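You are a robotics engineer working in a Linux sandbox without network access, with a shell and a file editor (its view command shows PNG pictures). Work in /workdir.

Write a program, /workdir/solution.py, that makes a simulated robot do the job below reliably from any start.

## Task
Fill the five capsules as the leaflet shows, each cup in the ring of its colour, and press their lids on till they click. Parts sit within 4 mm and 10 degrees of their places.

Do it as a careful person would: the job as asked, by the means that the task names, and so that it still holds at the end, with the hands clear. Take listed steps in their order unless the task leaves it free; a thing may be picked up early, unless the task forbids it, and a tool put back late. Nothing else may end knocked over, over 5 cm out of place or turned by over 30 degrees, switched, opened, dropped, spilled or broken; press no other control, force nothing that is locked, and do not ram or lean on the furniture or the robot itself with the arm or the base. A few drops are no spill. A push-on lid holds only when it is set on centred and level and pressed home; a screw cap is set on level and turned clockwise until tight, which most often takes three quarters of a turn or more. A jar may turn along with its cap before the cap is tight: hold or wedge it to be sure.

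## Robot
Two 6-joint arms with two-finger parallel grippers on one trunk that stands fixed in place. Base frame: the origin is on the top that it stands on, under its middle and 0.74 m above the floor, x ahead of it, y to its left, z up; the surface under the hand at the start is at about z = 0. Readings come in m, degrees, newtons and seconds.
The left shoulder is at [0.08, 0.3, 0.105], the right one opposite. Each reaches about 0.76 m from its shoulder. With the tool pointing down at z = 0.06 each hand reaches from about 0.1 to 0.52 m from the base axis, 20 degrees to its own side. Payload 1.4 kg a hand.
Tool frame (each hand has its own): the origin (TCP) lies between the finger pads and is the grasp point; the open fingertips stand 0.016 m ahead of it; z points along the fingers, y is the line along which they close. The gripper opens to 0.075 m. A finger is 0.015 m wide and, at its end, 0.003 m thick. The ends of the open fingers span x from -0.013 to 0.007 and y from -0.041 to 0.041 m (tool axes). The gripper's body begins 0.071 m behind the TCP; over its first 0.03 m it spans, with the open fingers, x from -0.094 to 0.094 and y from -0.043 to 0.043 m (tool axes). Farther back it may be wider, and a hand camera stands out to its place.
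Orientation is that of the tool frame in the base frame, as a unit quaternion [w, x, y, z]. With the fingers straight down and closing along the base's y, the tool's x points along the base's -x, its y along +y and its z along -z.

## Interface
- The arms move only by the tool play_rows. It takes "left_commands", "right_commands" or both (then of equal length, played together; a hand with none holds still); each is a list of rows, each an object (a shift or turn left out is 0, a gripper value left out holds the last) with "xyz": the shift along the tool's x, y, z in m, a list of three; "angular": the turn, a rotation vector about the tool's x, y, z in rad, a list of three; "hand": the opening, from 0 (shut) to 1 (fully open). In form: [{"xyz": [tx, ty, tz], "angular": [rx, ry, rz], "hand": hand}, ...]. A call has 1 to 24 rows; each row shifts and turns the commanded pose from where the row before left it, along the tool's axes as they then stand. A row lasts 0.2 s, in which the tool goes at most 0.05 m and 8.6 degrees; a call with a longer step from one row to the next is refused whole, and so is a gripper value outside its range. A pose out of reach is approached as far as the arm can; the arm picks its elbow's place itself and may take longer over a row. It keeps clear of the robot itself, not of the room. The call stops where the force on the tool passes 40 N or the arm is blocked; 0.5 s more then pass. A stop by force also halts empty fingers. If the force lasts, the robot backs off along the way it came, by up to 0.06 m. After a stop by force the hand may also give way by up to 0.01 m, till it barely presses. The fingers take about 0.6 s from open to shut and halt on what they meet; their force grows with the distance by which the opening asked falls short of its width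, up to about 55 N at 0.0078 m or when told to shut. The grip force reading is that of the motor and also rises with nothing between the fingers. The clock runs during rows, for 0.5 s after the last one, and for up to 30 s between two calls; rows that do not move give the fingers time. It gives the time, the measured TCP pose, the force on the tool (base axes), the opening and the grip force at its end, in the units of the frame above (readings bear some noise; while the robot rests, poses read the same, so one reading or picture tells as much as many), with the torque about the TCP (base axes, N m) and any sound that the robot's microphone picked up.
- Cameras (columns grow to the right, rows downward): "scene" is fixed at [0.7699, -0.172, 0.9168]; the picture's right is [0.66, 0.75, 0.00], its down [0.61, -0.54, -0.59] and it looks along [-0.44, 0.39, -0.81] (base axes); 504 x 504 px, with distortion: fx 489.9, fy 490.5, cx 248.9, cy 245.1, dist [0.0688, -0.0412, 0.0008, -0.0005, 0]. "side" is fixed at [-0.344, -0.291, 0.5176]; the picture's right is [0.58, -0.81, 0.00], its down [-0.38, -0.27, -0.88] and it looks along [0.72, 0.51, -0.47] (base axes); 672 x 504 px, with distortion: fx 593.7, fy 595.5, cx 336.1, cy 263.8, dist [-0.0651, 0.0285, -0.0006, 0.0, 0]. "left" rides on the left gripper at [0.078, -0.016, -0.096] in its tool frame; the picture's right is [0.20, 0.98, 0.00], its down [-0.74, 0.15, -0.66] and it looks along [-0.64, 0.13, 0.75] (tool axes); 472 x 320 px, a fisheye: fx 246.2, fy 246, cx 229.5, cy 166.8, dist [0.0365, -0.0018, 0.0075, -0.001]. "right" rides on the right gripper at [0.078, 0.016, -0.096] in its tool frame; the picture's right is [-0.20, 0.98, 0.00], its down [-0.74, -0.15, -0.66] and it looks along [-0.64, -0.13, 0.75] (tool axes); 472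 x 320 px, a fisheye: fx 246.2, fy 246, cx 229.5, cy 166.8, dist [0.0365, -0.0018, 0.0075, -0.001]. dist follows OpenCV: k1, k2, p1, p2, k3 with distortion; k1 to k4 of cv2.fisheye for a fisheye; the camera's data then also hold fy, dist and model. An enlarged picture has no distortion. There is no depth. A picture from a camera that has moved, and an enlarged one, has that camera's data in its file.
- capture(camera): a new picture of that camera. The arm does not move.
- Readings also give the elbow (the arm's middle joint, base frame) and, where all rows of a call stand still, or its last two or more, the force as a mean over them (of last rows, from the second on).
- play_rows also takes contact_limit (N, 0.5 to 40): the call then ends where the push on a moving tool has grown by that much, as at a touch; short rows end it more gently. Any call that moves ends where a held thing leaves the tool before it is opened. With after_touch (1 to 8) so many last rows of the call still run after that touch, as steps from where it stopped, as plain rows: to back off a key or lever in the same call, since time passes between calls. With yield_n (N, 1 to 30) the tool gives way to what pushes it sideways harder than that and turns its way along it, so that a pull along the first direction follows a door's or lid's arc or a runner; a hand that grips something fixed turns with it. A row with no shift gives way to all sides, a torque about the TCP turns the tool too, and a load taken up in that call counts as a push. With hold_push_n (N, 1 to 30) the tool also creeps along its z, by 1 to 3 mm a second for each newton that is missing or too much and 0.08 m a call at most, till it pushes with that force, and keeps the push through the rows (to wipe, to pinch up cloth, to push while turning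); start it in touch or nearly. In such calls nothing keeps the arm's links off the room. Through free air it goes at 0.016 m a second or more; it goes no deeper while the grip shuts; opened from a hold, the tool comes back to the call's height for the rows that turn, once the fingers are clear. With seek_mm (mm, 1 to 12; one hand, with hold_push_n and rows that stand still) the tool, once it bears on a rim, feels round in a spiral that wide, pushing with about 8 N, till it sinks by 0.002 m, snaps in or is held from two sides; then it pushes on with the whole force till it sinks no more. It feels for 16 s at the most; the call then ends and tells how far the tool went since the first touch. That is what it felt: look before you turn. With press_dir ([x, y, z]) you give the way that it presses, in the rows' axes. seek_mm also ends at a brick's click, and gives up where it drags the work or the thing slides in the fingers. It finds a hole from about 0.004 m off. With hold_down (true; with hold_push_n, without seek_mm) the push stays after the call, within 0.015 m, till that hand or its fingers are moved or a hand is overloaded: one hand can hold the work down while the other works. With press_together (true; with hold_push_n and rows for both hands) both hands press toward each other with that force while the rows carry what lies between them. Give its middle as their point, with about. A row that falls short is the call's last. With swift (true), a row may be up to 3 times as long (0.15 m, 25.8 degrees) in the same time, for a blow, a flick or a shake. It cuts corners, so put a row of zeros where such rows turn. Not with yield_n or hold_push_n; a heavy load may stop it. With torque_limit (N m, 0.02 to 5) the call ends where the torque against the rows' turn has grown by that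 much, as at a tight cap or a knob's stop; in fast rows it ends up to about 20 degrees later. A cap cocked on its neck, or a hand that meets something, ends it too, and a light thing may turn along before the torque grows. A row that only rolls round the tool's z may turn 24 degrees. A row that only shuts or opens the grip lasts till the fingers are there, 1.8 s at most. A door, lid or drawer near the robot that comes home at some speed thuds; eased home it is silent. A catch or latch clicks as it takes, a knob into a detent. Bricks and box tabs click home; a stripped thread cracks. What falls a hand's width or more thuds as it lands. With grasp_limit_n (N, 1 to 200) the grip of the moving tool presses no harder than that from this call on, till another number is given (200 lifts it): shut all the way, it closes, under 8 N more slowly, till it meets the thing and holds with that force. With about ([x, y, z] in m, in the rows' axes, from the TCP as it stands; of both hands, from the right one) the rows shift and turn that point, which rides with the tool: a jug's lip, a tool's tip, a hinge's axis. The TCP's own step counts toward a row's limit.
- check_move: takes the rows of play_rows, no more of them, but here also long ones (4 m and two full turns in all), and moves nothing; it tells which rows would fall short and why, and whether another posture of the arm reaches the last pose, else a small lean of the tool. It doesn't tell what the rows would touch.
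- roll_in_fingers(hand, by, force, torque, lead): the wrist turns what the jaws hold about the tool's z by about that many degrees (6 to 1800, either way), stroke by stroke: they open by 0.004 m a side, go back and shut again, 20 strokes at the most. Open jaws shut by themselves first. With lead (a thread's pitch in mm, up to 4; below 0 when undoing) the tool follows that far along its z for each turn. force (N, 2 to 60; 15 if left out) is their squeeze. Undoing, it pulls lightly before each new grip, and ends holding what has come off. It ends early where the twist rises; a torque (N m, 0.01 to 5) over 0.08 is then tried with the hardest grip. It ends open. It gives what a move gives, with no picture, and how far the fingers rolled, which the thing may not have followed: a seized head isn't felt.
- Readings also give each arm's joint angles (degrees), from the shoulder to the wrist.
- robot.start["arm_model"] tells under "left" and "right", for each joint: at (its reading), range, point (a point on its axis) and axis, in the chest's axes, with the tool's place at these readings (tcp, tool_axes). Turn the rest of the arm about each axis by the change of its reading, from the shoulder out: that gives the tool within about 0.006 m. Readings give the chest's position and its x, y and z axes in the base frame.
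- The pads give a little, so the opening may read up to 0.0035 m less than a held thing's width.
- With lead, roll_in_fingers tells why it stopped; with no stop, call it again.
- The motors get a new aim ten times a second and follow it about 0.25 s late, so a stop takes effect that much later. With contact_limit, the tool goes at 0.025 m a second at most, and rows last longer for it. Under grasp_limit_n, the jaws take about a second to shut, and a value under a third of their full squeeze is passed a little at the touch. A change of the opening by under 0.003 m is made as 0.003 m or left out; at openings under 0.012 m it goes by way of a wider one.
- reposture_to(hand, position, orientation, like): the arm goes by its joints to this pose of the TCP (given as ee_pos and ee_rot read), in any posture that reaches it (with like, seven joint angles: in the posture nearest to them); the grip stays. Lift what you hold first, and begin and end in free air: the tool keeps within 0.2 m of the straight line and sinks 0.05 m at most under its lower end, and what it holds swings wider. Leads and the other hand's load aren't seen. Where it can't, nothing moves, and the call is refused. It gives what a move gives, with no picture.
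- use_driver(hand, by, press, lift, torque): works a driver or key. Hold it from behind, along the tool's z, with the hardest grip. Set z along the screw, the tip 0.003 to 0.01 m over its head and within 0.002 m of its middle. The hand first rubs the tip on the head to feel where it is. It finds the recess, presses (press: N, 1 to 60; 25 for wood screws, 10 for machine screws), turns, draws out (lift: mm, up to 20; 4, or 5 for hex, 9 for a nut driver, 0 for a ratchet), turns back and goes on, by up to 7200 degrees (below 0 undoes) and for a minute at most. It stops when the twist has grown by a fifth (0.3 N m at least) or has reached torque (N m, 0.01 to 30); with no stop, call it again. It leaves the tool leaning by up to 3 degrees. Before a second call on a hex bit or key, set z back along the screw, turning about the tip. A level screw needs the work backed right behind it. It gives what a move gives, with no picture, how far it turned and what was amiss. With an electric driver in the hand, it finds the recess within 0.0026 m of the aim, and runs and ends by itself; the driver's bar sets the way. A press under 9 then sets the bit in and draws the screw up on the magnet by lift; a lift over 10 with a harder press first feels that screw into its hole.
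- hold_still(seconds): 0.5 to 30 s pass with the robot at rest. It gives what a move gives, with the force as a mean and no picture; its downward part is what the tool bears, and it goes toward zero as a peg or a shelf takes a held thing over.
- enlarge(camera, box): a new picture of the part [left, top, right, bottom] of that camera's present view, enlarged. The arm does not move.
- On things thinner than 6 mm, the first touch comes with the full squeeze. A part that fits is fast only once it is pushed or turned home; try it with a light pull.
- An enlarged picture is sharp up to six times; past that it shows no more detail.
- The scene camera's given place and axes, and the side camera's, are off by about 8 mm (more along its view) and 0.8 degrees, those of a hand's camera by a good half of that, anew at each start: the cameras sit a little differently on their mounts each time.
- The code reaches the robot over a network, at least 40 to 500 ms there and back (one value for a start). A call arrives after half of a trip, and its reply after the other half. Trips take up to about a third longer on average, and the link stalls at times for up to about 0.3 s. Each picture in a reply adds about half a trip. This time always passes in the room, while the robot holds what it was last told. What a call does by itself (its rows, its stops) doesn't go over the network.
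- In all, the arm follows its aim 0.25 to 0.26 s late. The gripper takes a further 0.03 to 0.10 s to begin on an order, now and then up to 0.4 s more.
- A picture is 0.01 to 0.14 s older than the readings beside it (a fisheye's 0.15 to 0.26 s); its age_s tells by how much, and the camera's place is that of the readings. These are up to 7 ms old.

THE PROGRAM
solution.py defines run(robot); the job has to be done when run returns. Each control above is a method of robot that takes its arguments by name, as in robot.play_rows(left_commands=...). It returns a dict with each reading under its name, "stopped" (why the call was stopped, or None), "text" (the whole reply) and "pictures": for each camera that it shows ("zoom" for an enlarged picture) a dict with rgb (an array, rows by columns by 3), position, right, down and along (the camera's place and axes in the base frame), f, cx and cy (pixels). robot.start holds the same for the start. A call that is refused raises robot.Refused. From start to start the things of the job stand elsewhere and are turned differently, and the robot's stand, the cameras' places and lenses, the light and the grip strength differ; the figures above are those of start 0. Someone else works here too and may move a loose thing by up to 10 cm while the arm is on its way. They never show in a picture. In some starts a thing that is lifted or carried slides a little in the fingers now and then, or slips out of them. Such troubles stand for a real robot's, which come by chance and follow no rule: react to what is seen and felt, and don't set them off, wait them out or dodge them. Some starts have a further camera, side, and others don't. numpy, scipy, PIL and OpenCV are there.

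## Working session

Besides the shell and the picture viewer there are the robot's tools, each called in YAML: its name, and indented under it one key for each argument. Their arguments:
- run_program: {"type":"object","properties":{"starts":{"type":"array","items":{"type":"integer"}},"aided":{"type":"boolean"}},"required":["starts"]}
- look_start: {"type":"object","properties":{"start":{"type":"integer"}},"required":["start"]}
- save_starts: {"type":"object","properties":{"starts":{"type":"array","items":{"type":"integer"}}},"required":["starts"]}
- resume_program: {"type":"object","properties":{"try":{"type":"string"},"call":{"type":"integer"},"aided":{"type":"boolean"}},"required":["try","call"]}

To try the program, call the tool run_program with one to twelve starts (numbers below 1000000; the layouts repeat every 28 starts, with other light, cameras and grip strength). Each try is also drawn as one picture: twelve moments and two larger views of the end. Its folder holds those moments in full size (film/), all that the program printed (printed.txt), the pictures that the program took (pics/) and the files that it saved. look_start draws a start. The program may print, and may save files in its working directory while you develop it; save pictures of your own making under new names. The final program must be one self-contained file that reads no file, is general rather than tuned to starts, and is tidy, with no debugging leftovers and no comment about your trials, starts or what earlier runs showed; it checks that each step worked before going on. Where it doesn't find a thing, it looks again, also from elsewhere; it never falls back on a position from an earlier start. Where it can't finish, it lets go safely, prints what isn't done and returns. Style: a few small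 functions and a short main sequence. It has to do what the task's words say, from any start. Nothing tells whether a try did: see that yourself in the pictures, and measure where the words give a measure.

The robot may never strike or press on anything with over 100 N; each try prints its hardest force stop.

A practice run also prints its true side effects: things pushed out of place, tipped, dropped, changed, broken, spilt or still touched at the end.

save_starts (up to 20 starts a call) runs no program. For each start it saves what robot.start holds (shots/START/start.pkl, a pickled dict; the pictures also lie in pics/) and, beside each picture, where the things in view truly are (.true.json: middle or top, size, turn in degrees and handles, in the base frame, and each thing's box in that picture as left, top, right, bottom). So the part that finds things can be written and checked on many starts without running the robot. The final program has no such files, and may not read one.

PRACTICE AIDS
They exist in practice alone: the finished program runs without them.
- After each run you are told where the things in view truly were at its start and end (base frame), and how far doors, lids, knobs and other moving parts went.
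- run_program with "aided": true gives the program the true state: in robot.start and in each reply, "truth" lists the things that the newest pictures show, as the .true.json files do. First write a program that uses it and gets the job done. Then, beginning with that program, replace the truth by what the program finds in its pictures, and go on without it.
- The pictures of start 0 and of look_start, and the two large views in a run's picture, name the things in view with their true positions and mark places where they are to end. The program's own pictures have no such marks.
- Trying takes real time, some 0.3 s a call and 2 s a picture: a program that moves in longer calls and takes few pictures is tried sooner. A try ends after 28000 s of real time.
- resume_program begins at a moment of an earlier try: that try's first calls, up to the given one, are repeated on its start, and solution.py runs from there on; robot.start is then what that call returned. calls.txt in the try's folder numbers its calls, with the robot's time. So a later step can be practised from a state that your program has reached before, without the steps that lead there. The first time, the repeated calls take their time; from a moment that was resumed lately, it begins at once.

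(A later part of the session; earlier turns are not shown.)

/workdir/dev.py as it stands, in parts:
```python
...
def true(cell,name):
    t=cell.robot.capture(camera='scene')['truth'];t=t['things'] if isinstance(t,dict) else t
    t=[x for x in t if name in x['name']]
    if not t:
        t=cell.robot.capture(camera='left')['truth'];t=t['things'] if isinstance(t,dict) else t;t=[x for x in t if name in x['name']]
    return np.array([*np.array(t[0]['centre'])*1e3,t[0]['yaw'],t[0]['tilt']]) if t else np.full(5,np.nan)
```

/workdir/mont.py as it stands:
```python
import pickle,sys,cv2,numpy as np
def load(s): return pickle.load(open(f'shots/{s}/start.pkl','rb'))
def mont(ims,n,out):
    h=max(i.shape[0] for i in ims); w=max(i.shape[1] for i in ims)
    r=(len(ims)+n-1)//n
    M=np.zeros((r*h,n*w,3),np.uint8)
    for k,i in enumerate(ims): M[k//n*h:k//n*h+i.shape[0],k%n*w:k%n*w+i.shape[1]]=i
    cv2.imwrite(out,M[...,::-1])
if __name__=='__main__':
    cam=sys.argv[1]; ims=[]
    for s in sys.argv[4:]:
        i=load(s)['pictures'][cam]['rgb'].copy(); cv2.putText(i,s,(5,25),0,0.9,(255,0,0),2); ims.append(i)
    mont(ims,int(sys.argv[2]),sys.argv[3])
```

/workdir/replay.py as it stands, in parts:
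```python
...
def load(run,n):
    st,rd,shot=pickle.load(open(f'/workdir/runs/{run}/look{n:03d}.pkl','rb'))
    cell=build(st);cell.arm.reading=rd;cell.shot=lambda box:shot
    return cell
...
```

```bash
cd /workdir && cat dbg.py dev.py main.py; echo ------; cat old/main_toys.py; echo -----; cat old/main_lids.py
```

```text
def overlay(view, things, rgb=None):
    I=np.clip(255*view.image**.75,0,255).astype(np.uint8).copy()
    things=[t for t in things if t.pose is not None and in_view(view,t)]
    near=distance_map(view,things)
    for t in things:
        for e,P,n in outline(view,t,near):
            for u in view.project(P): cv2.circle(I,tuple(u.round().astype(int)),1,(0,255,255),-1)
        u=view.project(t.position); cv2.putText(I,'%d'%(100*t.match),tuple(u.round().astype(int)),0,0.45,(0,0,0),3); cv2.putText(I,'%d'%(100*t.match),tuple(u.round().astype(int)),0,0.45,(255,255,255),1)
    for f in view.fingers:
        for e,P,u in silhouettes(view,f): cv2.polylines(I,[np.int32(u.round())],True,(255,0,255),1)
    return I

# ================= dev harness
import pickle, os, time
np.set_printoptions(precision=1,suppress=True,linewidth=200)
U=np.array([1e3]*3+[57.3]*3)
class Spy:
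    def __init__(s,robot): s.__dict__.update(r=robot,n=0,last=None)
    def __getattr__(s,k):
        f=getattr(s.r,k)
        if k in('start','Refused'): return f
        def g(**a):
            s.n+=1;r=f(**a)
            if k=='enlarge': s.zoom=r['pictures']['zoom']
            if r.get('truth'): s.truth=r['truth']
            if k not in('enlarge','capture'):
                s.last=r
                extra=[l for l in r['text'].split('\n') if not l.startswith(('left_','right_','chest','time','left joints','right joints'))]
                if r['stopped'] or any(w in r['text'].lower() for w in('sound','click','thud','heard')): print('  [%d] TEXT'%s.n,extra)
            return r
        return g
_look=Cell.look
def look(s):
    t0=time.process_time();goal=s.arm.goal;pre=s.arm.pose;was={t:t.pose is not None for t in s.things}
    st=state(s);v=_look(s);n=s.robot.n
    pickle.dump((st,{k:x for k,x in s.arm.reading.items() if k!='pictures'},s.robot.zoom),open('look%03d.pkl'%n,'wb'))
    inv=[t for t in s.things if t.pose is not None and in_view(v,t)]
    print(' [%d] look %.1fs miss'%(n,time.process_time()-t0),difference(goal,s.arm.pose)*U,'jump',difference(s.arm.pose,pre)*U,
      ('hold %s m%.2f'%(np.r_[s.hold[:3,3]*1e3,(s.held.pose[:2,2])*57.3],s.held.match) if s.held else ''),
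      ' '.join(('+' if t.pose is not None else '-')+t.name for t in s.things if was[t]!=(t.pose is not None)),
      ' '.join('%s?%.2f'%(t.name,t.match) for t in inv if t.match<.45 and t.shown>.4))
    cv2.imwrite('L%03d.jpg'%n,overlay(v,s.things)[...,::-1])
    return v
Cell.look=look
_grip=Arm.grip
def grip(s,o,*a):
    _grip(s,o,*a);print(' [%d] grip %.1f -> %.1f mm, %.1f N'%(s.robot.n,o*1e3,s.opening*1e3,s.reading['left_grip_force']))
Arm.grip=grip
def state(cell):
    return pickle.dumps(dict(cell={k:v for k,v in cell.__dict__.items() if k not in('robot','arm','things','rings','cups','toys','lids','held')},arm={k:v for k,v in cell.arm.__dict__.items() if k not in('reading','robot')},
      things=[{k:v for k,v in t.__dict__.items() if k!='shape'} for t in cell.things],held=cell.things.index(cell.held) if cell.held else None))
def save(cell,tag):
    open('state%03d.pkl'%cell.robot.n,'wb').write(state(cell))
    print('== %s: call %d, t=%.0f'%(tag,cell.robot.n,cell.arm.reading['time']))
def build(st):
    d=pickle.loads(st)
    class R: start=pickle.load(open('/workdir/shots/1/start.pkl','rb'))
    cell=Cell(R);cell.__dict__.update(d['cell']);cell.arm.__dict__.update(d['arm'])
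    for t,e in zip(cell.things,d['things']): t.__dict__.update(e)
    cell.held=None if d['held'] is None else cell.things[d['held']]
    return cell
def restore(robot,run,n):
    cell=build(open('/workdir/runs/%s/state%03d.pkl'%(run,n),'rb').read())
    cell.robot=cell.arm.robot=Spy(robot);cell.robot.n=n
    cell.arm.reading=cell.robot.hold_still(seconds=0.5)
    if cell.arm.lag.ndim>1: cell.arm.lag=Arm.STICTION.copy();cell.arm.sag=np.zeros(6);cell.arm.anchor()
    return cell
def dump(cell):
    if cell.rings['green'].pose is None: return
    R=about_z(cell.holder_yaw());o=cell.rings['pink'].position-R@[0,.032,0]
    print('MAP yaw %.1f'%cell.holder_yaw(),'; '.join('%s %s'%(t.name,'?' if t.pose is None else str(((t.position-o)@R)[:2]*1e3)+(' %.0f'%wrapped(yaw_of(t.pose)-cell.holder_yaw()) if t.shape.symmetry else '')) for t in cell.things))

_trim=Arm.trim
def trim(s,goal,*a,**k):
    b=difference(goal,s.pose)*U;_trim(s,goal,*a,**k)
    if VERBOSE: print('      trim',b[:3],'->',difference(goal,s.pose)*U)
Arm.trim=trim
VERBOSE=False

def true(cell,name):
    t=cell.robot.capture(camera='scene')['truth'];t=t['things'] if isinstance(t,dict) else t
    t=[x for x in t if name in x['name']]
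    if not t:
        t=cell.robot.capture(camera='left')['truth'];t=t['things'] if isinstance(t,dict) else t;t=[x for x in t if name in x['name']]
    return np.array([*np.array(t[0]['centre'])*1e3,t[0]['yaw'],t[0]['tilt']]) if t else np.full(5,np.nan)
def run(robot):
    cell=Cell(Spy(robot));arm=cell.arm
    q=np.radians([6.0,45,55,70,106.2,48.0]);g=raised(arm.forward(q)[0],.03)
    arm.go(pose_of([.45,.29,.13],g[:3,:3]),g);arm.grip(.014);arm.anchor();q=arm.motors();print(np.degrees(q),g[:3,3])
    def pic(): return cv2.cvtColor(cell.shot(CLOSE_BOX)['rgb'],cv2.COLOR_RGB2GRAY)[:260].astype(np.float32)
    def sh(a,b): return np.array(cv2.phaseCorrelate(a,b)[0]).round(1).tolist()
    ref=pic()
    for e in(44,38,32,26,21,17,40):
        d=np.radians(e)-q[2];q1=q+d*np.array([0,-.42,1,-.58,0,0])
        arm.follow([q+(q1-q)*k/4 for k in(1,2,3,4)]);j=arm.reading['left_joint angles'][3];z=arm.reading['left_ee_pos'];a,b=pic(),pic();robot.hold_still(seconds=1);c=pic()
        arm.follow([q1+(q-q1)*k/4 for k in(1,2,3,4)]);u,v=pic(),pic();robot.hold_still(seconds=1);w=pic()
        print(e,j,z,'there',sh(a,b),sh(a,c),'back',sh(ref,u),sh(ref,v),sh(ref,w),(difference(arm.read_pose(),arm.forward(q)[0])*U)[:3]);arm.anchor()
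------
VERBOSE=True
def set_toy(cell,colour):
    toy,cup=cell.toys[colour],cell.cups[colour]
    def goal():
        yaw=yaw_of(toy.pose)
        if toy.shape.symmetry: yaw+=wrapped(cell.holder_yaw()-yaw,toy.shape.symmetry)
        return pose_of(cup.position+(0,0,CUP_FLOOR),about_z(yaw))
    cell.pick(toy,goal())
    tool=cell.carry(goal,0.028)
    save(cell,'above '+colour)
    cell.arm.settle(tool(toy.shape.drop*MM),0.8*MM);cell.look()
    tip=placed(cell.arm.pose,np.array([.0008,0,.016]))
    print('   toy above floor',(toy.position-goal()[:3,3])*1e3,'tip below mouth %.1f'%((cup.position[2]+.029-tip[2])*1e3),'F',cell.arm.reading['left_contact_force'])
    cell.arm.grip(cell.arm.opening+0.0035);cell.held=None;cell.things.remove(toy);cell.look()
    cell.arm.go(raised(cell.arm.pose,0.035),pace=0.012)
    cell.arm.grip(0.06)
    az=cell.arm.azimuth(cup.position)
    cell.arm.go(cell.arm.within_reach(pose_of(cup.position+about_z(az)@[0.04,0,0.09],hand_axes(az,0))))
    cell.look();cell.things.append(toy);toy.pose=goal()
    cell.things.sort(key=order.index)
def run(robot):
    global order
    cell=restore(robot,'009_start1',209);order=list(cell.things)
    cell.arm.go(pose_of([.39,.15,.115],hand_axes(-25,15)));cell.look();cell.measure_backlash();print(np.degrees(cell.arm.backlash).round(2).tolist())
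    for c in LEAFLET:
        set_toy(cell,c);save(cell,c+' toy')
-----
def lid_on(cell,colour,lid,mode):
    cup,arm=cell.cups[colour],cell.arm
    goal=lambda: raised(pose_of(cup.position),LID_SEAT)
    cell.pick(lid,goal())
    tool=cell.carry(goal,0.010)
    save(cell,'above '+colour)
    def show(tag):
        d=difference(arm.pose@cell.hold if cell.held else arm.pose,goal())*U;print('  ',tag,d[:5],'F',arm.reading['left_contact_force'],arm.reading['left_ft_torque'])
    show('hover');arm.go(tool(0.003),pace=0.004,free=False);show('down');cell.look();show('seen')
    if mode=='grip':
        arm.grip(0,35);T=tool(0);P=goal()[:3,3]+(0,0,.008)
    else:
        cell.release(0.056,goal()[2,3]);cell.look();arm.grip(0);az=arm.azimuth(cup.position);ax=hand_axes(az,12)
        P=goal()[:3,3]+(0,0,.026);T=pose_of(P-ax@(0.0008,0,.016),ax);cell.steer(lambda:raised(T,.008),1*MM);arm.go(raised(T,.002),pace=.004,free=False)
    for f in(0,4,8,12,16,20,25,30):
        arm.press(T,P,[max(f-2,0),f,f,f,f]);show('press %d'%f)
        if 'click' in arm.reading['text']: break
    cell.look();arm.press(T,P,[f*.5,0]);arm.anchor();show('let up')
    if mode=='grip': cell.release(0.056,goal()[2,3])
    else: arm.go(raised(arm.pose,.03))
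    cell.look()
def run(robot):
    cell=restore(robot,'009_start1',209)
    cell.arm.go(pose_of([.39,.15,.115],hand_axes(-25,15)));cell.look();cell.measure_backlash()
    lids=sorted(cell.lids,key=lambda l:-np.linalg.norm(l.position-cell.cups['pink'].position))
    for c,l,m in zip(['green','pink','blue','yellow'],lids,['grip','top','grip','top']):
        lid_on(cell,c,l,m);save(cell,c+' lid')
```

View /workdir/start0/pics/000_scene.png

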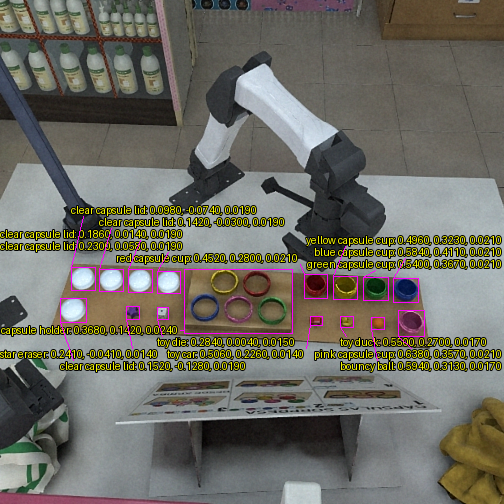

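```bash
cd /workdir && ls runs | tail -30; ls start0 start0/pics; cat shots/1/pics/000_scene.true.json | python -c "
import json,sys
d=json.load(sys.stdin)
d=d['things'] if isinstance(d,dict) else d
for t in d: print({k:v for k,v in t.items() if k!='box'})
" | cut -c1-420; cat sheet.py; cat replay.py; nproc
```

```text
005_start21
006_start21
007_start0
007_start1
007_start13
007_start14
007_start19
007_start22
007_start7
007_start9
008_start1
008_start13
008_start7
009_start1
010_start1
011_start1
012_start1
013_start1
014_start1
015_start1
015_start4
016_start1
017_start4
018_start4
019_start4
020_start4
021_start1
022_start1
023_start1
024_start1
start0:
pics

start0/pics:
000_left.json
000_left.png
000_right.json
000_right.png
000_scene.json
000_scene.png
000_side.json
000_side.png
{'name': 'capsule holder', 'centre': [0.368, 0.141, 0.024], 'size': [0.215, 0.135, 0.035], 'yaw': -135.0, 'tilt': 0, 'foot_top_z': [0.006, 0.041]}
{'name': 'green capsule cup', 'centre': [0.54, 0.367, 0.021], 'size': [0.048, 0.048, 0.029], 'yaw': -135.0, 'tilt': 0, 'foot_top_z': [0.006, 0.035]}
{'name': 'toy duck', 'centre': [0.549, 0.269, 0.017], 'size': [0.023, 0.018, 0.022], 'yaw': -135.0, 'tilt': 0, 'foot_top_z': [0.006, 0.028]}
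{'name': 'pink capsule cup', 'centre': [0.637, 0.357, 0.021], 'size': [0.048, 0.048, 0.029], 'yaw': -135.0, 'tilt': 0, 'foot_top_z': [0.006, 0.035]}
{'name': 'toy die', 'centre': [0.284, 0.004, 0.015], 'size': [0.018, 0.018, 0.018], 'yaw': -135.0, 'tilt': 0, 'foot_top_z': [0.006, 0.024]}
{'name': 'blue capsule cup', 'centre': [0.583, 0.411, 0.021], 'size': [0.048, 0.048, 0.029], 'yaw': -135.0, 'tilt': 0, 'foot_top_z': [0.006, 0.035]}
{'name': 'toy car', 'centre': [0.506, 0.226, 0.014], 'size': [0.025, 0.015, 0.016], 'yaw': -135.0, 'tilt': 0, 'foot_top_z': [0.006, 0.022]}
{'name': 'red capsule cup', 'centre': [0.452, 0.279, 0.021], 'size': [0.048, 0.048, 0.029], 'yaw': -135.0, 'tilt': 0, 'foot_top_z': [0.006, 0.035]}
{'name': 'star eraser', 'centre': [0.241, -0.041, 0.014], 'size': [0.026, 0.024, 0.015], 'yaw': -135.0, 'tilt': 0, 'foot_top_z': [0.006, 0.021]}
{'name': 'yellow capsule cup', 'centre': [0.496, 0.323, 0.021], 'size': [0.048, 0.048, 0.029], 'yaw': -135.0, 'tilt': 0, 'foot_top_z': [0.006, 0.035]}
{'name': 'bouncy ball', 'centre': [0.593, 0.313, 0.017], 'size': [0.024, 0.024, 0.023], 'yaw': -135.0, 'tilt': 0, 'foot_top_z': [0.006, 0.029]}
{'name': 'clear capsule lid', 'centre': [0.152, -0.128, 0.019], 'size': [0.049, 0.049, 0.026], 'yaw': -135.0, 'tilt': 0, 'foot_top_z': [0.006, 0.032]}
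{'name': 'clear capsule lid', 'centre': [0.23, 0.057, 0.019], 'size': [0.049, 0.049, 0.026], 'yaw': -135.0, 'tilt': 0, 'foot_top_z': [0.006, 0.032]}
{'name': 'clear capsule lid', 'centre': [0.186, 0.013, 0.019], 'size': [0.049, 0.049, 0.026], 'yaw': -135.0, 'tilt': 0, 'foot_top_z': [0.006, 0.032]}
{'name': 'clear capsule lid', 'centre': [0.142, -0.03, 0.019], 'size': [0.049, 0.049, 0.026], 'yaw': -135.0, 'tilt': 0, 'foot_top_z': [0.006, 0.032]}
{'name': 'clear capsule lid', 'centre': [0.098, -0.074, 0.019], 'size': [0.049, 0.049, 0.026], 'yaw': -135.0, 'tilt': 0, 'foot_top_z': [0.006, 0.032]}
import sys,glob,cv2
from mont import mont
run=sys.argv[1];fs=sorted(glob.glob(f'runs/{run}/L*.jpg'))
a=sys.argv[2:]
if len(a)==1 and '-' in a[0]:
    lo,hi=map(int,a[0].split('-'));fs=[f for f in fs if lo<=int(f.split('/L')[-1][:-4])<=hi]
else: fs=[f'runs/{run}/L{int(x):03d}.jpg' for x in a]
ims=[]
for f in fs[:12]:
    I=cv2.imread(f)[...,::-1].copy();cv2.putText(I,f.split('/L')[-1][:-4],(5,465),0,0.8,(255,255,0),2);ims.append(I)
mont(ims,min(len(ims),3 if len(ims)<=9 else 4),'v/a.png')
import sys,glob
exec(''.join(open(f).read() for f in('p1_vision.py','p2_arm.py','p3_job.py','dbg.py','dev.py')))
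from mont import mont
def load(run,n):
    st,rd,shot=pickle.load(open(f'/workdir/runs/{run}/look{n:03d}.pkl','rb'))
    cell=build(st);cell.arm.reading=rd;cell.shot=lambda box:shot
    return cell
def relook(run,n):
    cell=load(run,n);return cell,_look(cell)
if __name__=='__main__':
    ims=[]
    for a in sys.argv[1:]:
        run,n=a.split(':');cell,v=relook(run,int(n));ims.append(overlay(v,cell.things))
        print(a,[(t.name,round(float(t.match),2),round(float(t.shown),2)) for t in cell.things if t.pose is not None and in_view(v,t)])
    mont(ims,min(3,len(ims)),'v/a.png')
2
```

```bash
cd /workdir && for r in runs/007_* runs/008_* runs/009_* runs/014* runs/021* runs/020*; do echo $r $(ls -tr --time-style=full-iso -l $r | awk 'NR==2{print $7} END{print $7}' | cut -c1-8 | tr '\n' ' ') calls $(wc -l < $r/calls.txt) pics $(ls $r/pics | wc -l); done; tail -3 runs/009_start1/calls.txt | cut -c1-300; for s in shots/*; do python - <<E
import json
d=json.load(open('$s/pics/000_scene.true.json'));d=d['things'] if isinstance(d,dict) else d
print('$s',[t['name'].replace(' capsule cup','').replace('toy ','')[:6] for t in d if 'lid' not in t['name']])
E
done | awk '{$1="";print}' | sort | uniq -c; du -sh runs; df -h . | tail -1
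```

```text
runs/007_start0 00:00:00 20:13:36 calls 23 pics 30
runs/007_start1 00:00:00 20:14:12 calls 23 pics 30
runs/007_start13 00:00:00 20:13:36 calls 23 pics 30
runs/007_start14 00:00:00 20:14:14 calls 23 pics 30
runs/007_start19 00:00:00 20:14:12 calls 23 pics 30
runs/007_start22 00:00:00 20:13:30 calls 23 pics 30
runs/007_start7 00:00:00 20:13:33 calls 23 pics 30
runs/007_start9 00:00:00 20:14:16 calls 23 pics 30
runs/008_start1 00:00:00 20:28:36 calls 31 pics 8
runs/008_start13 00:00:00 20:28:41 calls 31 pics 8
runs/008_start7 00:00:00 20:28:36 calls 31 pics 8
runs/009_start1 00:00:00 20:48:12 calls 209 pics 138
runs/014_start1 00:00:00 21:28:20 calls 443 pics 126
runs/021_start1 00:00:00 23:03:06 calls 386 pics 100
runs/020_start4 00:00:00 22:49:50 calls 329 pics 8
207 322.8 s play_rows
208 324.9 s play_rows
209 325.1 s enlarge
     30  ['capsul', 'green', 'duck', 'pink', 'die', 'blue', 'car', 'red', 'star e', 'yellow', 'bouncy']
716M	runs
/dev/vda        252G  2.3G   79G   3% /
```

```bash
cd /workdir && head -c 5000 runs/009_start1/printed.txt; echo ....; head -c 4500 runs/021_start1/printed.txt
```

```text
 [10] look 0.5s miss [ 1.5 -2.   2.1  3.  -0.3 -0. ] jump [ 0.   2.5 -1.9 -2.9 -0.3  0. ]  +lid +lid +lid +lid +star 
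 [12] look 0.7s miss [-4.2  2.2  2.2  0.5  0.9  0. ] jump [ 3.9 -2.5  1.4 -0.7 -1.2 -0.2]  +blue ring +lid +die 
 [14] look 1.4s miss [-5.4 -3.7 -0.2 -0.1  1.  -0.9] jump [ 6.3  3.4 -0.4 -0.1 -1.2  0.2]  +pink ring +green ring +yellow ring +red ring 
 [16] look 1.0s miss [ 0.3 -2.8  0.1 -0.4  0.6 -1.1] jump [ 2.4  0.4  0.8  0.4 -0.5  0.1]  +yellow cup +red cup +car 
 [18] look 0.4s miss [-1.7  0.4 -2.  -0.6  0.5 -0.1] jump [ 2.2  1.6  0.7  0.3 -0.5 -0.3]  +green cup +ball 
 [20] look 0.4s miss [ -7.3  -0.2 -13.3  -0.8   2.9  -0.2] jump [ 1.9 -1.2  2.7  0.5 -0.9 -0.4]  +pink cup +blue cup +duck 
MAP yaw -136.3 pink ring [-0. 32.]; blue ring [67.9 32. ]; green ring [-68.5  32. ]; yellow ring [ 34.1 -30. ]; red ring [-33.8 -30. ]; pink cup [-345.8   40.4]; blue cup [-345.9  -36.4]; green cup [-282.7  -36.9]; yellow cup [-220.2  -37.4]; red cup [-157.5  -37.5]; lid [342.8  37.2]; lid [342.5 -38.6]; lid [280.5 -38.4]; lid [218.7 -38.2]; lid [156.6 -38. ]; die [156.9  38.3] 89; car [-157.8   38.8] 0; duck [-219.9   38.3] -4; ball [-282.3   39. ]; star [219.  38.] 144
== survey: call 20, t=31
 [21] grip 59.0 -> 59.0 mm, 0.1 N
 [23] look 0.1s miss [-1.1  0.1 -9.2  0.9  0.7 -0.4] jump [ 2.3  1.4  7.5 -0.9 -0.9  0. ]   
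 [28] look 0.1s miss [-1.1 -0.7  3.4 -0.2 -1.1  0.2] jump [ 2.6 -0.2 -1.6  0.4  0.9 -0.3]   
 [33] look 0.1s miss [ 0.4 -0.7  5.   0.3 -0.7  0.2] jump [ 0.1 -0.6 -0.6 -0.2  0.2 -0.3]   
 [36] look 0.1s miss [-0.1 -2.9 -2.3 -0.1  0.2 -0.4] jump [ 1.4  3.2  1.9  0.2 -0.3  0.4]   
 [41] look 0.1s miss [ 1.2 -0.3  1.6  0.2 -0.4 -0.3] jump [-1.  -0.7  0.  -0.2  0.2  0.4]   
 [43] look 0.1s miss [-0.4 -0.8  1.  -0.   0.1  0.5] jump [ 0.1  0.6 -0.1 -0.2 -0.1 -0.2]   
 [45] look 0.1s miss [-1.3 -0.3  0.8 -0.1  0.2 -0.1] jump [ 1.   0.1 -0.2 -0.1  0.  -0.1]   
 [46] grip 0.0 -> 44.8 mm, 10.5 N
 [47] look 0.1s miss [ 1.9  0.8  0.2 -0.   0.  -0.1] jump [-0.5 -0.   0.2  0.1 -0.1 -0. ]   
 [49] look 0.2s miss [ -0.3  -0.  -15.1   1.1   0.4   0.6] jump [-1.   0.7  9.2 -0.3  0.6 -0.8] hold [10.4  1.1 29.4 -0.3  1.5] m0.54  
 [54] look 0.2s miss [-0.3  0.1  1.  -0.1 -0.1 -0.1] jump [ 1.1 -0.6  0.6 -0.  -0.   0. ] hold [10.2  0.  29.5  0.2  0.2] m0.63  car?0.35
 [59] look 0.2s miss [ 0.4  0.7  0.2  0.2  0.2 -0.1] jump [-0.5 -0.7 -0.1 -0.1  0.   0. ] hold [10.1  0.3 29.5 -0.2  0.2] m0.67  green ring?0.45 car?0.39
 [64] look 0.2s miss [-1.7  1.6 -1.4  0.2  0.4 -0.1] jump [-0.  -1.2 -0.  -0.  -0.1 -0.1] hold [10.1  0.4 29.6 -0.3  0.2] m0.64  green ring?0.27
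 [65] grip 56.0 -> 55.8 mm, 0.1 N
 [67] look 0.2s miss [ 2.6 -2.3  4.5 -0.5 -0.6 -0.3] jump [-0.1  0.4 -0.2  0.1  0.   0.3]   
== pink cup: call 67, t=106
 [68] grip 59.0 -> 58.9 mm, 0.1 N
 [70] look 0.1s miss [ -9.3   3.2 -18.1  -0.5   2.8   0.5] jump [ 2.3  0.2  3.3  0.1 -0.7 -0.1]   
 [74] look 0.1s miss [-2.1 -1.2 -0.1  0.2  0.5 -0.1] jump [ 1.6  0.9 -0.5 -0.2 -0.4  0.2]   
 [79] look 0.1s miss [ 1.  -0.6  2.1  0.3 -0.2 -0. ] jump [ 0.8 -0.9 -0.5 -0.3 -0.1 -0.2]   
 [84] look 0.1s miss [ 2.2 -2.2  1.6  0.1 -0.3 -0.5] jump [-0.9  2.   0.4  0.1 -0.1  0.5]   
 [89] look 0.1s miss [ 0.3 -0.9  0.1  0.  -0.1 -0.1] jump [-0.4 -0.2 -0.1 -0.   0.1 -0.1]   
 [90] grip 0.0 -> 45.0 mm, 9.4 N
 [91] look 0.1s miss [-0.7  0.8 -0.2 -0.2  0.4 -0.2] jump [-0.4 -0.5  0.3  0.1 -0.2  0.1]   
 [93] look 0.2s miss [-1.9 -0.8 -0.2 -0.1  0.1 -0.2] jump [ 0.6  0.4  0.4  0.  -0.1  0.2] hold [ 9.1  0.2 31.8  0.5  0.6] m0.44  blue cup?0.44
 [98] look 0.2s miss [ 0.1 -1.   1.1  0.1  0.1  0.3] jump [ 0.9  1.3 -0.6 -0.4 -0.2 -0. ] hold [ 9.   0.7 31.8 -0.8 -0.1] m0.60  
 [101] look 0.2s miss [-0.8  1.  -0.7 -0.4  0.4 -0. ] jump [-0.1 -0.9  0.3  0.4 -0.1 -0. ] hold [ 8.8  0.7 31.9 -0.4 -0.3] m0.60  
 [102] grip 56.0 -> 56.0 mm, 0.1 N
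 [104] look 0.2s miss [ 3.3 -2.5  4.1  0.  -0.4  0.3] jump [-0.4  0.6  0.3 -0.4 -0.2 -0.1]   
== blue cup: call 104, t=166
 [105] grip 59.0 -> 59.0 mm, 0.0 N
 [107] look 0.1s miss [-11.2   2.  -14.4   0.3   1.7   0.8] jump [ 3.3  0.3  3.6 -0.7  0.8 -0.2]   
 [110] look 0.1s miss [ 1.4  2.6  2.5 -0.7  0.4 -0.1] jump [-2.  -2.1 -2.1  0.4 -0.4  0.1]   
 [115] look 0.1s miss [ 3.4 -1.3  0.9 -0.1 -0.4 -0. ] jump [-1.   4.1 -0.6  0.3  0.1  0.3]   
 [118] look 0.1s miss [ 1.7  0.3  1.1  0.3 -0.1 -0.2] jump [-2.6 -0.6 -0.7 -0.1  0.1  0.2]   
 [123] look 0.1s miss [-3.2  0.6  1.6 -0.   0.1  0.2] jump [ 3.4 -2.2  1.3  0.1 -0.1 -0.2]   
 [128] look 0.1s miss [ 1.3 -0.   3.8  0.3 -0.4 -0. ] jump [-0.   1.7 -0.4 -0.4  0.1  0.3]   
 [133] look 0.1s miss [ 1.7 -0.9  2.7 -0.2 -0.4  0.2] jump [-1.   0.6 -0.2  0.1 -0.  -0.1]   
 [134] grip 0.0 -> 44.3 mm, 10.2 N
 [135] look 0.1s miss [ 0.9  0.5 -0.3 -0.2  0.1 -0. ] jump [-0.4 -0.4  0.3  0.1 -0.   0.2]   
 [137] look 0.3s miss [-2.2  0.4 -1.6  0.7  0.3 -0.5] jump [ 1.  -0.3 -0.9 -0.1  0.1  0.4] hold [ 1.9  0.2 31.2  0.4  1.3] m0.31  pink ring?0.33 green cup?0.31
 [142] look 0.2s miss [-0.7  1.6 -0.6 -0.1 -0.2  0.1] jump....
 [213] look 0.3s miss [ 0.7  1.1  0.9 -0.7 -0.8 -0.1] jump [ 0.4 -0.8  0.6  0.5  0.4  0.1]   
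 [215] look 0.3s miss [ 3.  -0.9  2.3 -0.6 -0.6  0.4] jump [ 0.3  0.2 -0.5  0.   0.  -0. ]   
 [217] look 0.3s miss [-1.2 -0.2 -0.9  0.4  0.8 -0.4] jump [ 0.2  0.5  0.3 -0.   0.   0.1]   
 [218] grip 59.0 -> 59.2 mm, 0.0 N
 [221] look 0.1s miss [ 8.3 -2.4 -1.2  1.2 -0.5 -0.3] jump [-7.   1.6 -0.4 -1.1  0.1 -0. ]   
 [223] look 0.1s miss [ 0.9  0.9  0.  -0.5 -0.4 -0.4] jump [-0.5 -1.  -0.5  0.6  0.4  0.2]   
 [229] look 0.1s miss [ 0.  -1.3  1.3 -0.2 -0.3  0.9] jump [ 0.1  0.4 -0.4  0.   0.1 -0.2]   
 [232] look 0.1s miss [-0.4  0.9 -1.1  0.5 -0.3 -0.2] jump [ 0.  -0.4  0.2  0.1  0.1 -0.1]   
 [233] grip 0.0 -> 42.8 mm, 8.5 N
 [234] look 0.1s miss [ 1.8 -1.7  0.2  0.3 -0.2  0.2] jump [-0.5  0.5  0.5 -0.3  0.2 -0.2]   
 [237] look 0.2s miss [ 0.7 -0.2  1.4 -0.9 -0.6  0.4] jump [ 0.2 -0.6 -0.3  0.7  0.3 -0.2] hold [ 3.5  1.1 23.1  0.2 -0.5] m0.60  
 [243] look 0.2s miss [-1.  -0.2  0.3  0.1  0.3 -0.1] jump [ 0.5  0.2 -0.1 -0.1 -0.  -0.2] hold [ 3.6  0.  22.9 -1.1  0.4] m1.00  
== above green: call 243, t=380
   hover [ 0.7 -0.4  9.8 -1.  -0.8] F [1.2, -1.1, 1.2] [-0.01, 0.0, -0.02]
   down [ 0.5 -0.2  4.1 -0.1 -0.1] F [-0.7, 0.5, 0.2] [0.01, 0.01, 0.02]
 [245] look 0.2s miss [-0.5  0.1 -0.7  0.   0.1 -0. ] jump [ 0.1  0.2 -0.4 -0.   0.  -0.1] hold [ 3.7  0.  22.7 -0.6  0.4] m1.00  red ring?0.42
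   seen [ 0.7  0.7  3.8 -0.6 -0.4] F [-0.7, 0.5, 0.2] [0.01, 0.01, 0.02]
 [246] grip 0.0 -> 46.3 mm, 31.8 N
   press 0 [-0.1  0.9  1.4 -0.2 -0.1] F [-0.9, -0.3, 0.9] [-0.02, 0.01, 0.0]
   press 4 [ 0.1  1.5 -0.   0.1 -0. ] F [-0.6, 0.5, 6.5] [-0.01, -0.05, 0.04]
   press 8 [ 0.   1.3 -0.4  0.1 -0. ] F [-2.3, 0.8, 9.0] [0.03, -0.09, -0.01]
   press 12 [-0.1  1.2 -0.8  0.2 -0.1] F [-0.4, 0.8, 14.8] [-0.01, -0.14, -0.01]
   press 16 [-0.3  1.4 -1.8  0.3 -0. ] F [-0.9, 1.6, 18.8] [0.02, -0.12, 0.03]
  [252] TEXT ['heard: snap']
   press 20 [-0.5  1.5 -2.2  0.4 -0. ] F [-2.8, 2.0, 22.3] [-0.04, -0.25, -0.01]
   press 25 [-2.6  1.8 -6.8  1.2  0.4] F [-2.0, 2.5, 25.8] [-0.02, -0.36, 0.02]
   press 30 [-3.4  2.3 -7.7  1.5  0.5] F [-3.3, -0.1, 30.8] [-0.06, -0.27, 0.01]
 [255] look 0.2s miss [-1.8 -2.4  1.5 -0.3  0.1 -0.1] jump [ 4.7  0.5  6.3 -0.5 -1.3  0.2] hold [ 3.7 -0.  22.5 -0.5 -0.1] m0.98  red ring?0.33
   let up [ 6.8  1.9  5.3 -1.4 -1.4] F [-0.3, 0.9, 2.9] [-0.01, -0.09, 0.01]
 [258] grip 56.0 -> 56.3 mm, 0.1 N
 [260] look 0.2s miss [ 3.4 -0.7  6.9 -0.8 -1.6  0. ] jump [-3.   0.5 -5.8  0.6  1.5 -0.1]   
== green lid: call 260, t=404
 [261] grip 59.0 -> 59.2 mm, 0.0 N
 [264] look 0.1s miss [ 4.8 -0.4 -1.6  1.   0.   0.2] jump [-5.1 -0.3 -2.3 -0.4 -0.1 -0.3]   
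 [267] look 0.1s miss [-1.   0.3 -1.8 -0.   0.1 -0.4] jump [ 0.7  0.6  0.1 -0.1  0.   0.1]   
 [269] look 0.1s miss [-1.1  0.6 -0.2  0.2 -0.2 -0.4] jump [ 0.7  0.4 -0.1 -0.1  0.1  0.2]   
 [272] look 0.1s miss [-0.6 -0.4 -0.4 -0.  -0.4 -0.5] jump [ 0.6  0.2 -0.1  0.  -0.   0. ]   
 [273] grip 0.0 -> 43.7 mm, 10.5 N
 [274] look 0.1s miss [ 2.2 -0.7  1.1 -0.4  0.1  0.4] jump [-0.8  0.  -0.6  0.4  0.  -0.4]   
 [277] look 0.3s miss [-0.6 -0.8  0.9 -0.1 -0.4 -0.6] jump [ 1.   1.2 -0.7  0.2  0.4  0.2] hold [ 2.   0.7 21.7  0.4  0.2] m0.82  
 [281] look 0.3s miss [ 0.7 -0.2 -0.4  0.2  0.  -0.2] jump [-0.6  0.  -0.2  0.1  0.2 -0.2] hold [ 2.1  0.1 21.5 -0.8  0.2] m1.00  red ring?0.42
 [285] look 0.3s miss [ 0.1  0.  -0.8  0.1  1.1  0.6] jump [ 0.1 -0.2  0.3 -0.   0.1 -0.1] hold [ 2.2  0.1 21.4 -1.1 -0.1] m1.00  red ring?0.42
== above pink: call 285, t=444
   hover [ 0.4  0.5 11.  -0.4 -1.2] F [0.4, 0.7, -0.4] [0.02, -0.04, 0.02]
   down [ 0.6 -0.2  1.3 -0.1 -0.2] F [-0.1, -0.3, 0.1] [0.0, 0.0, -0.03]
 [287] look 0.3s miss [-1.  -0.7  2.1  0.   0.3  0.1] jump [ 0.4  0.9 -0.4 -0.  -0.   0.1] hold [ 2.3  0.1 21.3 -0.2  0.1] m0.98  red ring?0.39
   seen [ 2.4  2.6  1.  -0.1 -0.4] F [-0.1, -0.3, 0.1] [0.0, 0.0, -0.03]
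 [288] grip 56.0 -> 56.0 mm, 0.0 N
 [290] look 0.3s miss [-2.6 -1.1  3.8 -0.1 -0.4  0.3] jump [ 1.3  0.4 -0.2  0.   0.3  0. ]   
 [291] grip 0.0 -> 0.0 mm, 12.7 N
 [293] look 0.3s miss [-0.3  1.2  0.5 -0.  -0.1  0.3] jump [-0.1 -1.2  0.3  0.   0.1 -0.1]   red ring?0.45
   press 0 [ -4.1   2.   43.1  38.3 164.2] F [-0.1, -0.9, 2.4] [0.05, 0.03, 0.0]
   press 4 [ -4.1   2.9  42.5  38.3 164.2] F [0.2, 0.1, 6.7] [0.02, 0.01, 0.0]
   press 8 [ -4.2   3.1  42.1  38.4 164.3] F [-1.0, -0.5, 11.3] [-0.01, -0.04, 0.0]
   press 12 [ -4.5   3.   41.6  38.4 164.5] F [-0.3, -0.2, 14.5] [-0.02,
```

```bash
cd /workdir && ls -la v pics old | head -60; ls runs/001* | head -30
```

```text
old:
total 40
drwxr-xr-x 2 agent agent 4096 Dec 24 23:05 .
drwxr-xr-x 8 agent agent 4096 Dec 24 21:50 ..
-rw-r--r-- 1 agent agent  796 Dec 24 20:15 col.py
-rw-r--r-- 1 agent agent  868 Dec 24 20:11 m1.py
-rw-r--r-- 1 agent agent  735 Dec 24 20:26 m2.py
-rw-r--r-- 1 agent agent 1564 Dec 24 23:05 main_lids.py
-rw-r--r-- 1 agent agent 1382 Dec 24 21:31 main_toys.py
-rw-r--r-- 1 agent agent  846 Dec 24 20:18 t1.py
-rw-r--r-- 1 agent agent  620 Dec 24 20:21 t2.py
-rw-r--r-- 1 agent agent  758 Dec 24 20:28 t3.py

pics:
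total 8
drwxr-xr-x 2 agent agent 4096 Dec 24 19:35 .
drwxr-xr-x 8 agent agent 4096 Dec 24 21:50 ..

v:
total 9584
drwxr-xr-x 2 agent agent    4096 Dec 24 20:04 .
drwxr-xr-x 8 agent agent    4096 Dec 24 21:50 ..
-rw-r--r-- 1 agent agent 1511974 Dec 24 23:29 a.png
-rw-r--r-- 1 agent agent 1594253 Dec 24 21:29 b.png
-rw-r--r-- 1 agent agent 3611689 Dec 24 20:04 c.png
-rw-r--r-- 1 agent agent 3079171 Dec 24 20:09 d.pngls: cannot access 'runs/001*': No such file or directory
```

```bash
cd /workdir && ls runs | head -20; for r in runs/000* runs/002* runs/003* ; do echo $r; ls $r/pics 2>/dev/null | grep zoom | grep png | head -12 | tr '\n' ' '; done
```

```text
003_start4
004_start4
005_start21
006_start21
007_start0
007_start1
007_start13
007_start14
007_start19
007_start22
007_start7
007_start9
008_start1
008_start13
008_start7
009_start1
010_start1
011_start1
012_start1
013_start1
runs/000*
runs/002*
runs/003_start4
001_zoom.png 002_zoom.png 003_zoom.png 004_zoom.png 005_zoom.png 006_zoom.png 007_zoom.png 
```

```bash
cd /workdir && python - <<E
import cv2,glob
from mont import mont
fs=sorted(glob.glob('runs/003_start4/pics/*zoom.png'))
ims=[cv2.resize(cv2.imread(f)[...,::-1],(400,400)) for f in fs]
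mont(ims,4,'v/a.png')
E
```

```text
(no output)
```

View /workdir/v/a.png

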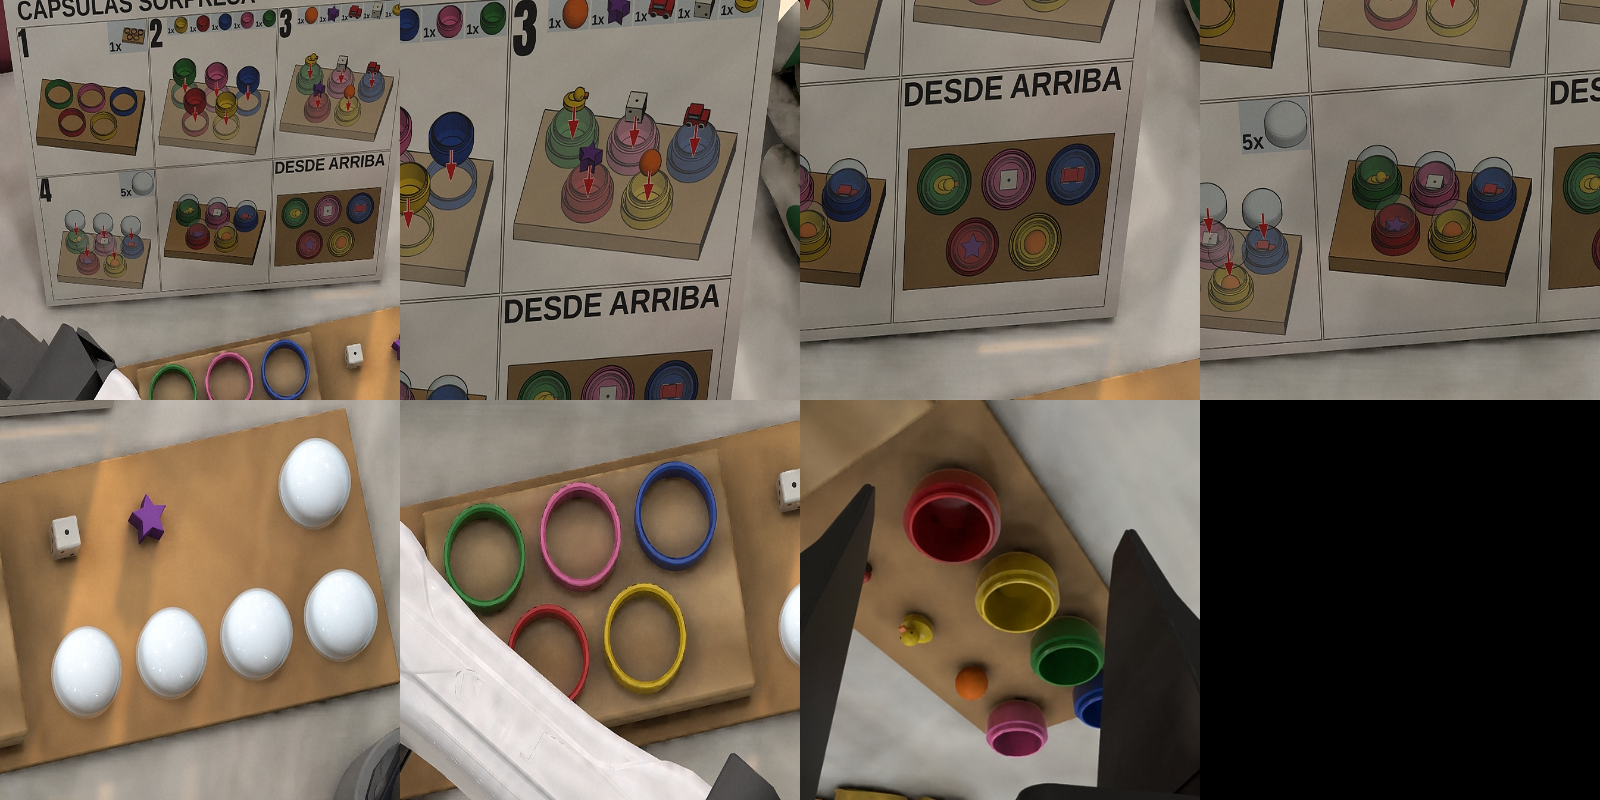

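```bash
cd /workdir && cat t8.py; grep -n "==\|toy above" runs/014_start1/printed.txt; ls runs/014_start1 | grep -v "^L\|^look" | tr '\n' ' '; python sheet.py 014_start1 $(grep "== .* toy" runs/014_start1/printed.txt | sed 's/.*call \([0-9]*\),.*/\1/')
```

```text
from replay import *
def zoomed(c,v,t,half=80,Z=4):
    u=v.project(t.position+[0,0,t.shape.height*.0006]);x0,y0=np.clip(u-half,0,472-2*half).astype(int)
    I=cv2.resize(np.uint8(np.clip(v.image[y0:y0+2*half,x0:x0+2*half]**.7,0,1)*255),None,fx=Z,fy=Z,interpolation=cv2.INTER_CUBIC)
    fs=v.fingers;v.fingers=fs[:1] if t is c.held else fs
    near=distance_map(v,[x for x in c.standing() if in_view(v,x)]);
    for e,P,n in outline(v,t,near):
        o,i,ou=find_edges(v,t.colour,e,P,n,3)
        for p,k,nn in zip(v.project(P),o,n):
            q=(p-[x0,y0]+.5)*Z;cv2.circle(I,tuple(q.astype(int)),2,(255,255,255) if np.isnan(k) else (0,255,0) if abs(k)<1.3 else (0,0,255),-1)
            if not np.isnan(k): cv2.line(I,tuple(q.astype(int)),tuple((q+k*nn*Z).astype(int)),(255,255,0),1)
    return I
if __name__=='__main__':
    ims=[]
    for a in sys.argv[1:]:
        run,n,name=a.split(':');c,v=relook(run,int(n));t=c.held if name=='held' else [t for t in c.things if t.name==name][0];print(t.match,t.cover,t.shown)
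        ims.append(zoomed(c,v,t,80,3))
    mont(ims,min(3,len(ims)),'v/a.png')
17:== above pink: call 233, t=361
19:   toy above floor [ 0.9 -0.6  6.4] tip below mouth 9.1 F [1.3, -0.2, 1.5]
24:== pink toy: call 241, t=372
55:== above blue: call 300, t=570
61:   toy above floor [-101.5    3.8   24.3] tip below mouth -3.6 F [2.0, -0.2, 0.7]
66:== blue toy: call 317, t=624
90:== above green: call 345, t=669
94:   toy above floor [ 0.2 -0.6  4.5] tip below mouth 7.6 F [2.3, -1.2, 0.3]
99:== green toy: call 355, t=684
128:== above yellow: call 388, t=737
133:   toy above floor [ 1.1 -0.9 15.6] tip below mouth 1.0 F [2.1, -1.1, 0.6]
138:== yellow toy: call 399, t=753
169:== above red: call 434, t=806
172:   toy above floor [ 1.  -2.1 17.7] tip below mouth -0.3 F [1.1, 0.5, 0.6]
177:== red toy: call 443, t=820
calls.txt film film.png pics printed.txt solution.py state233.pkl state241.pkl state300.pkl state317.pkl state345.pkl state355.pkl state388.pkl state399.pkl state434.pkl state443.pkl 
```

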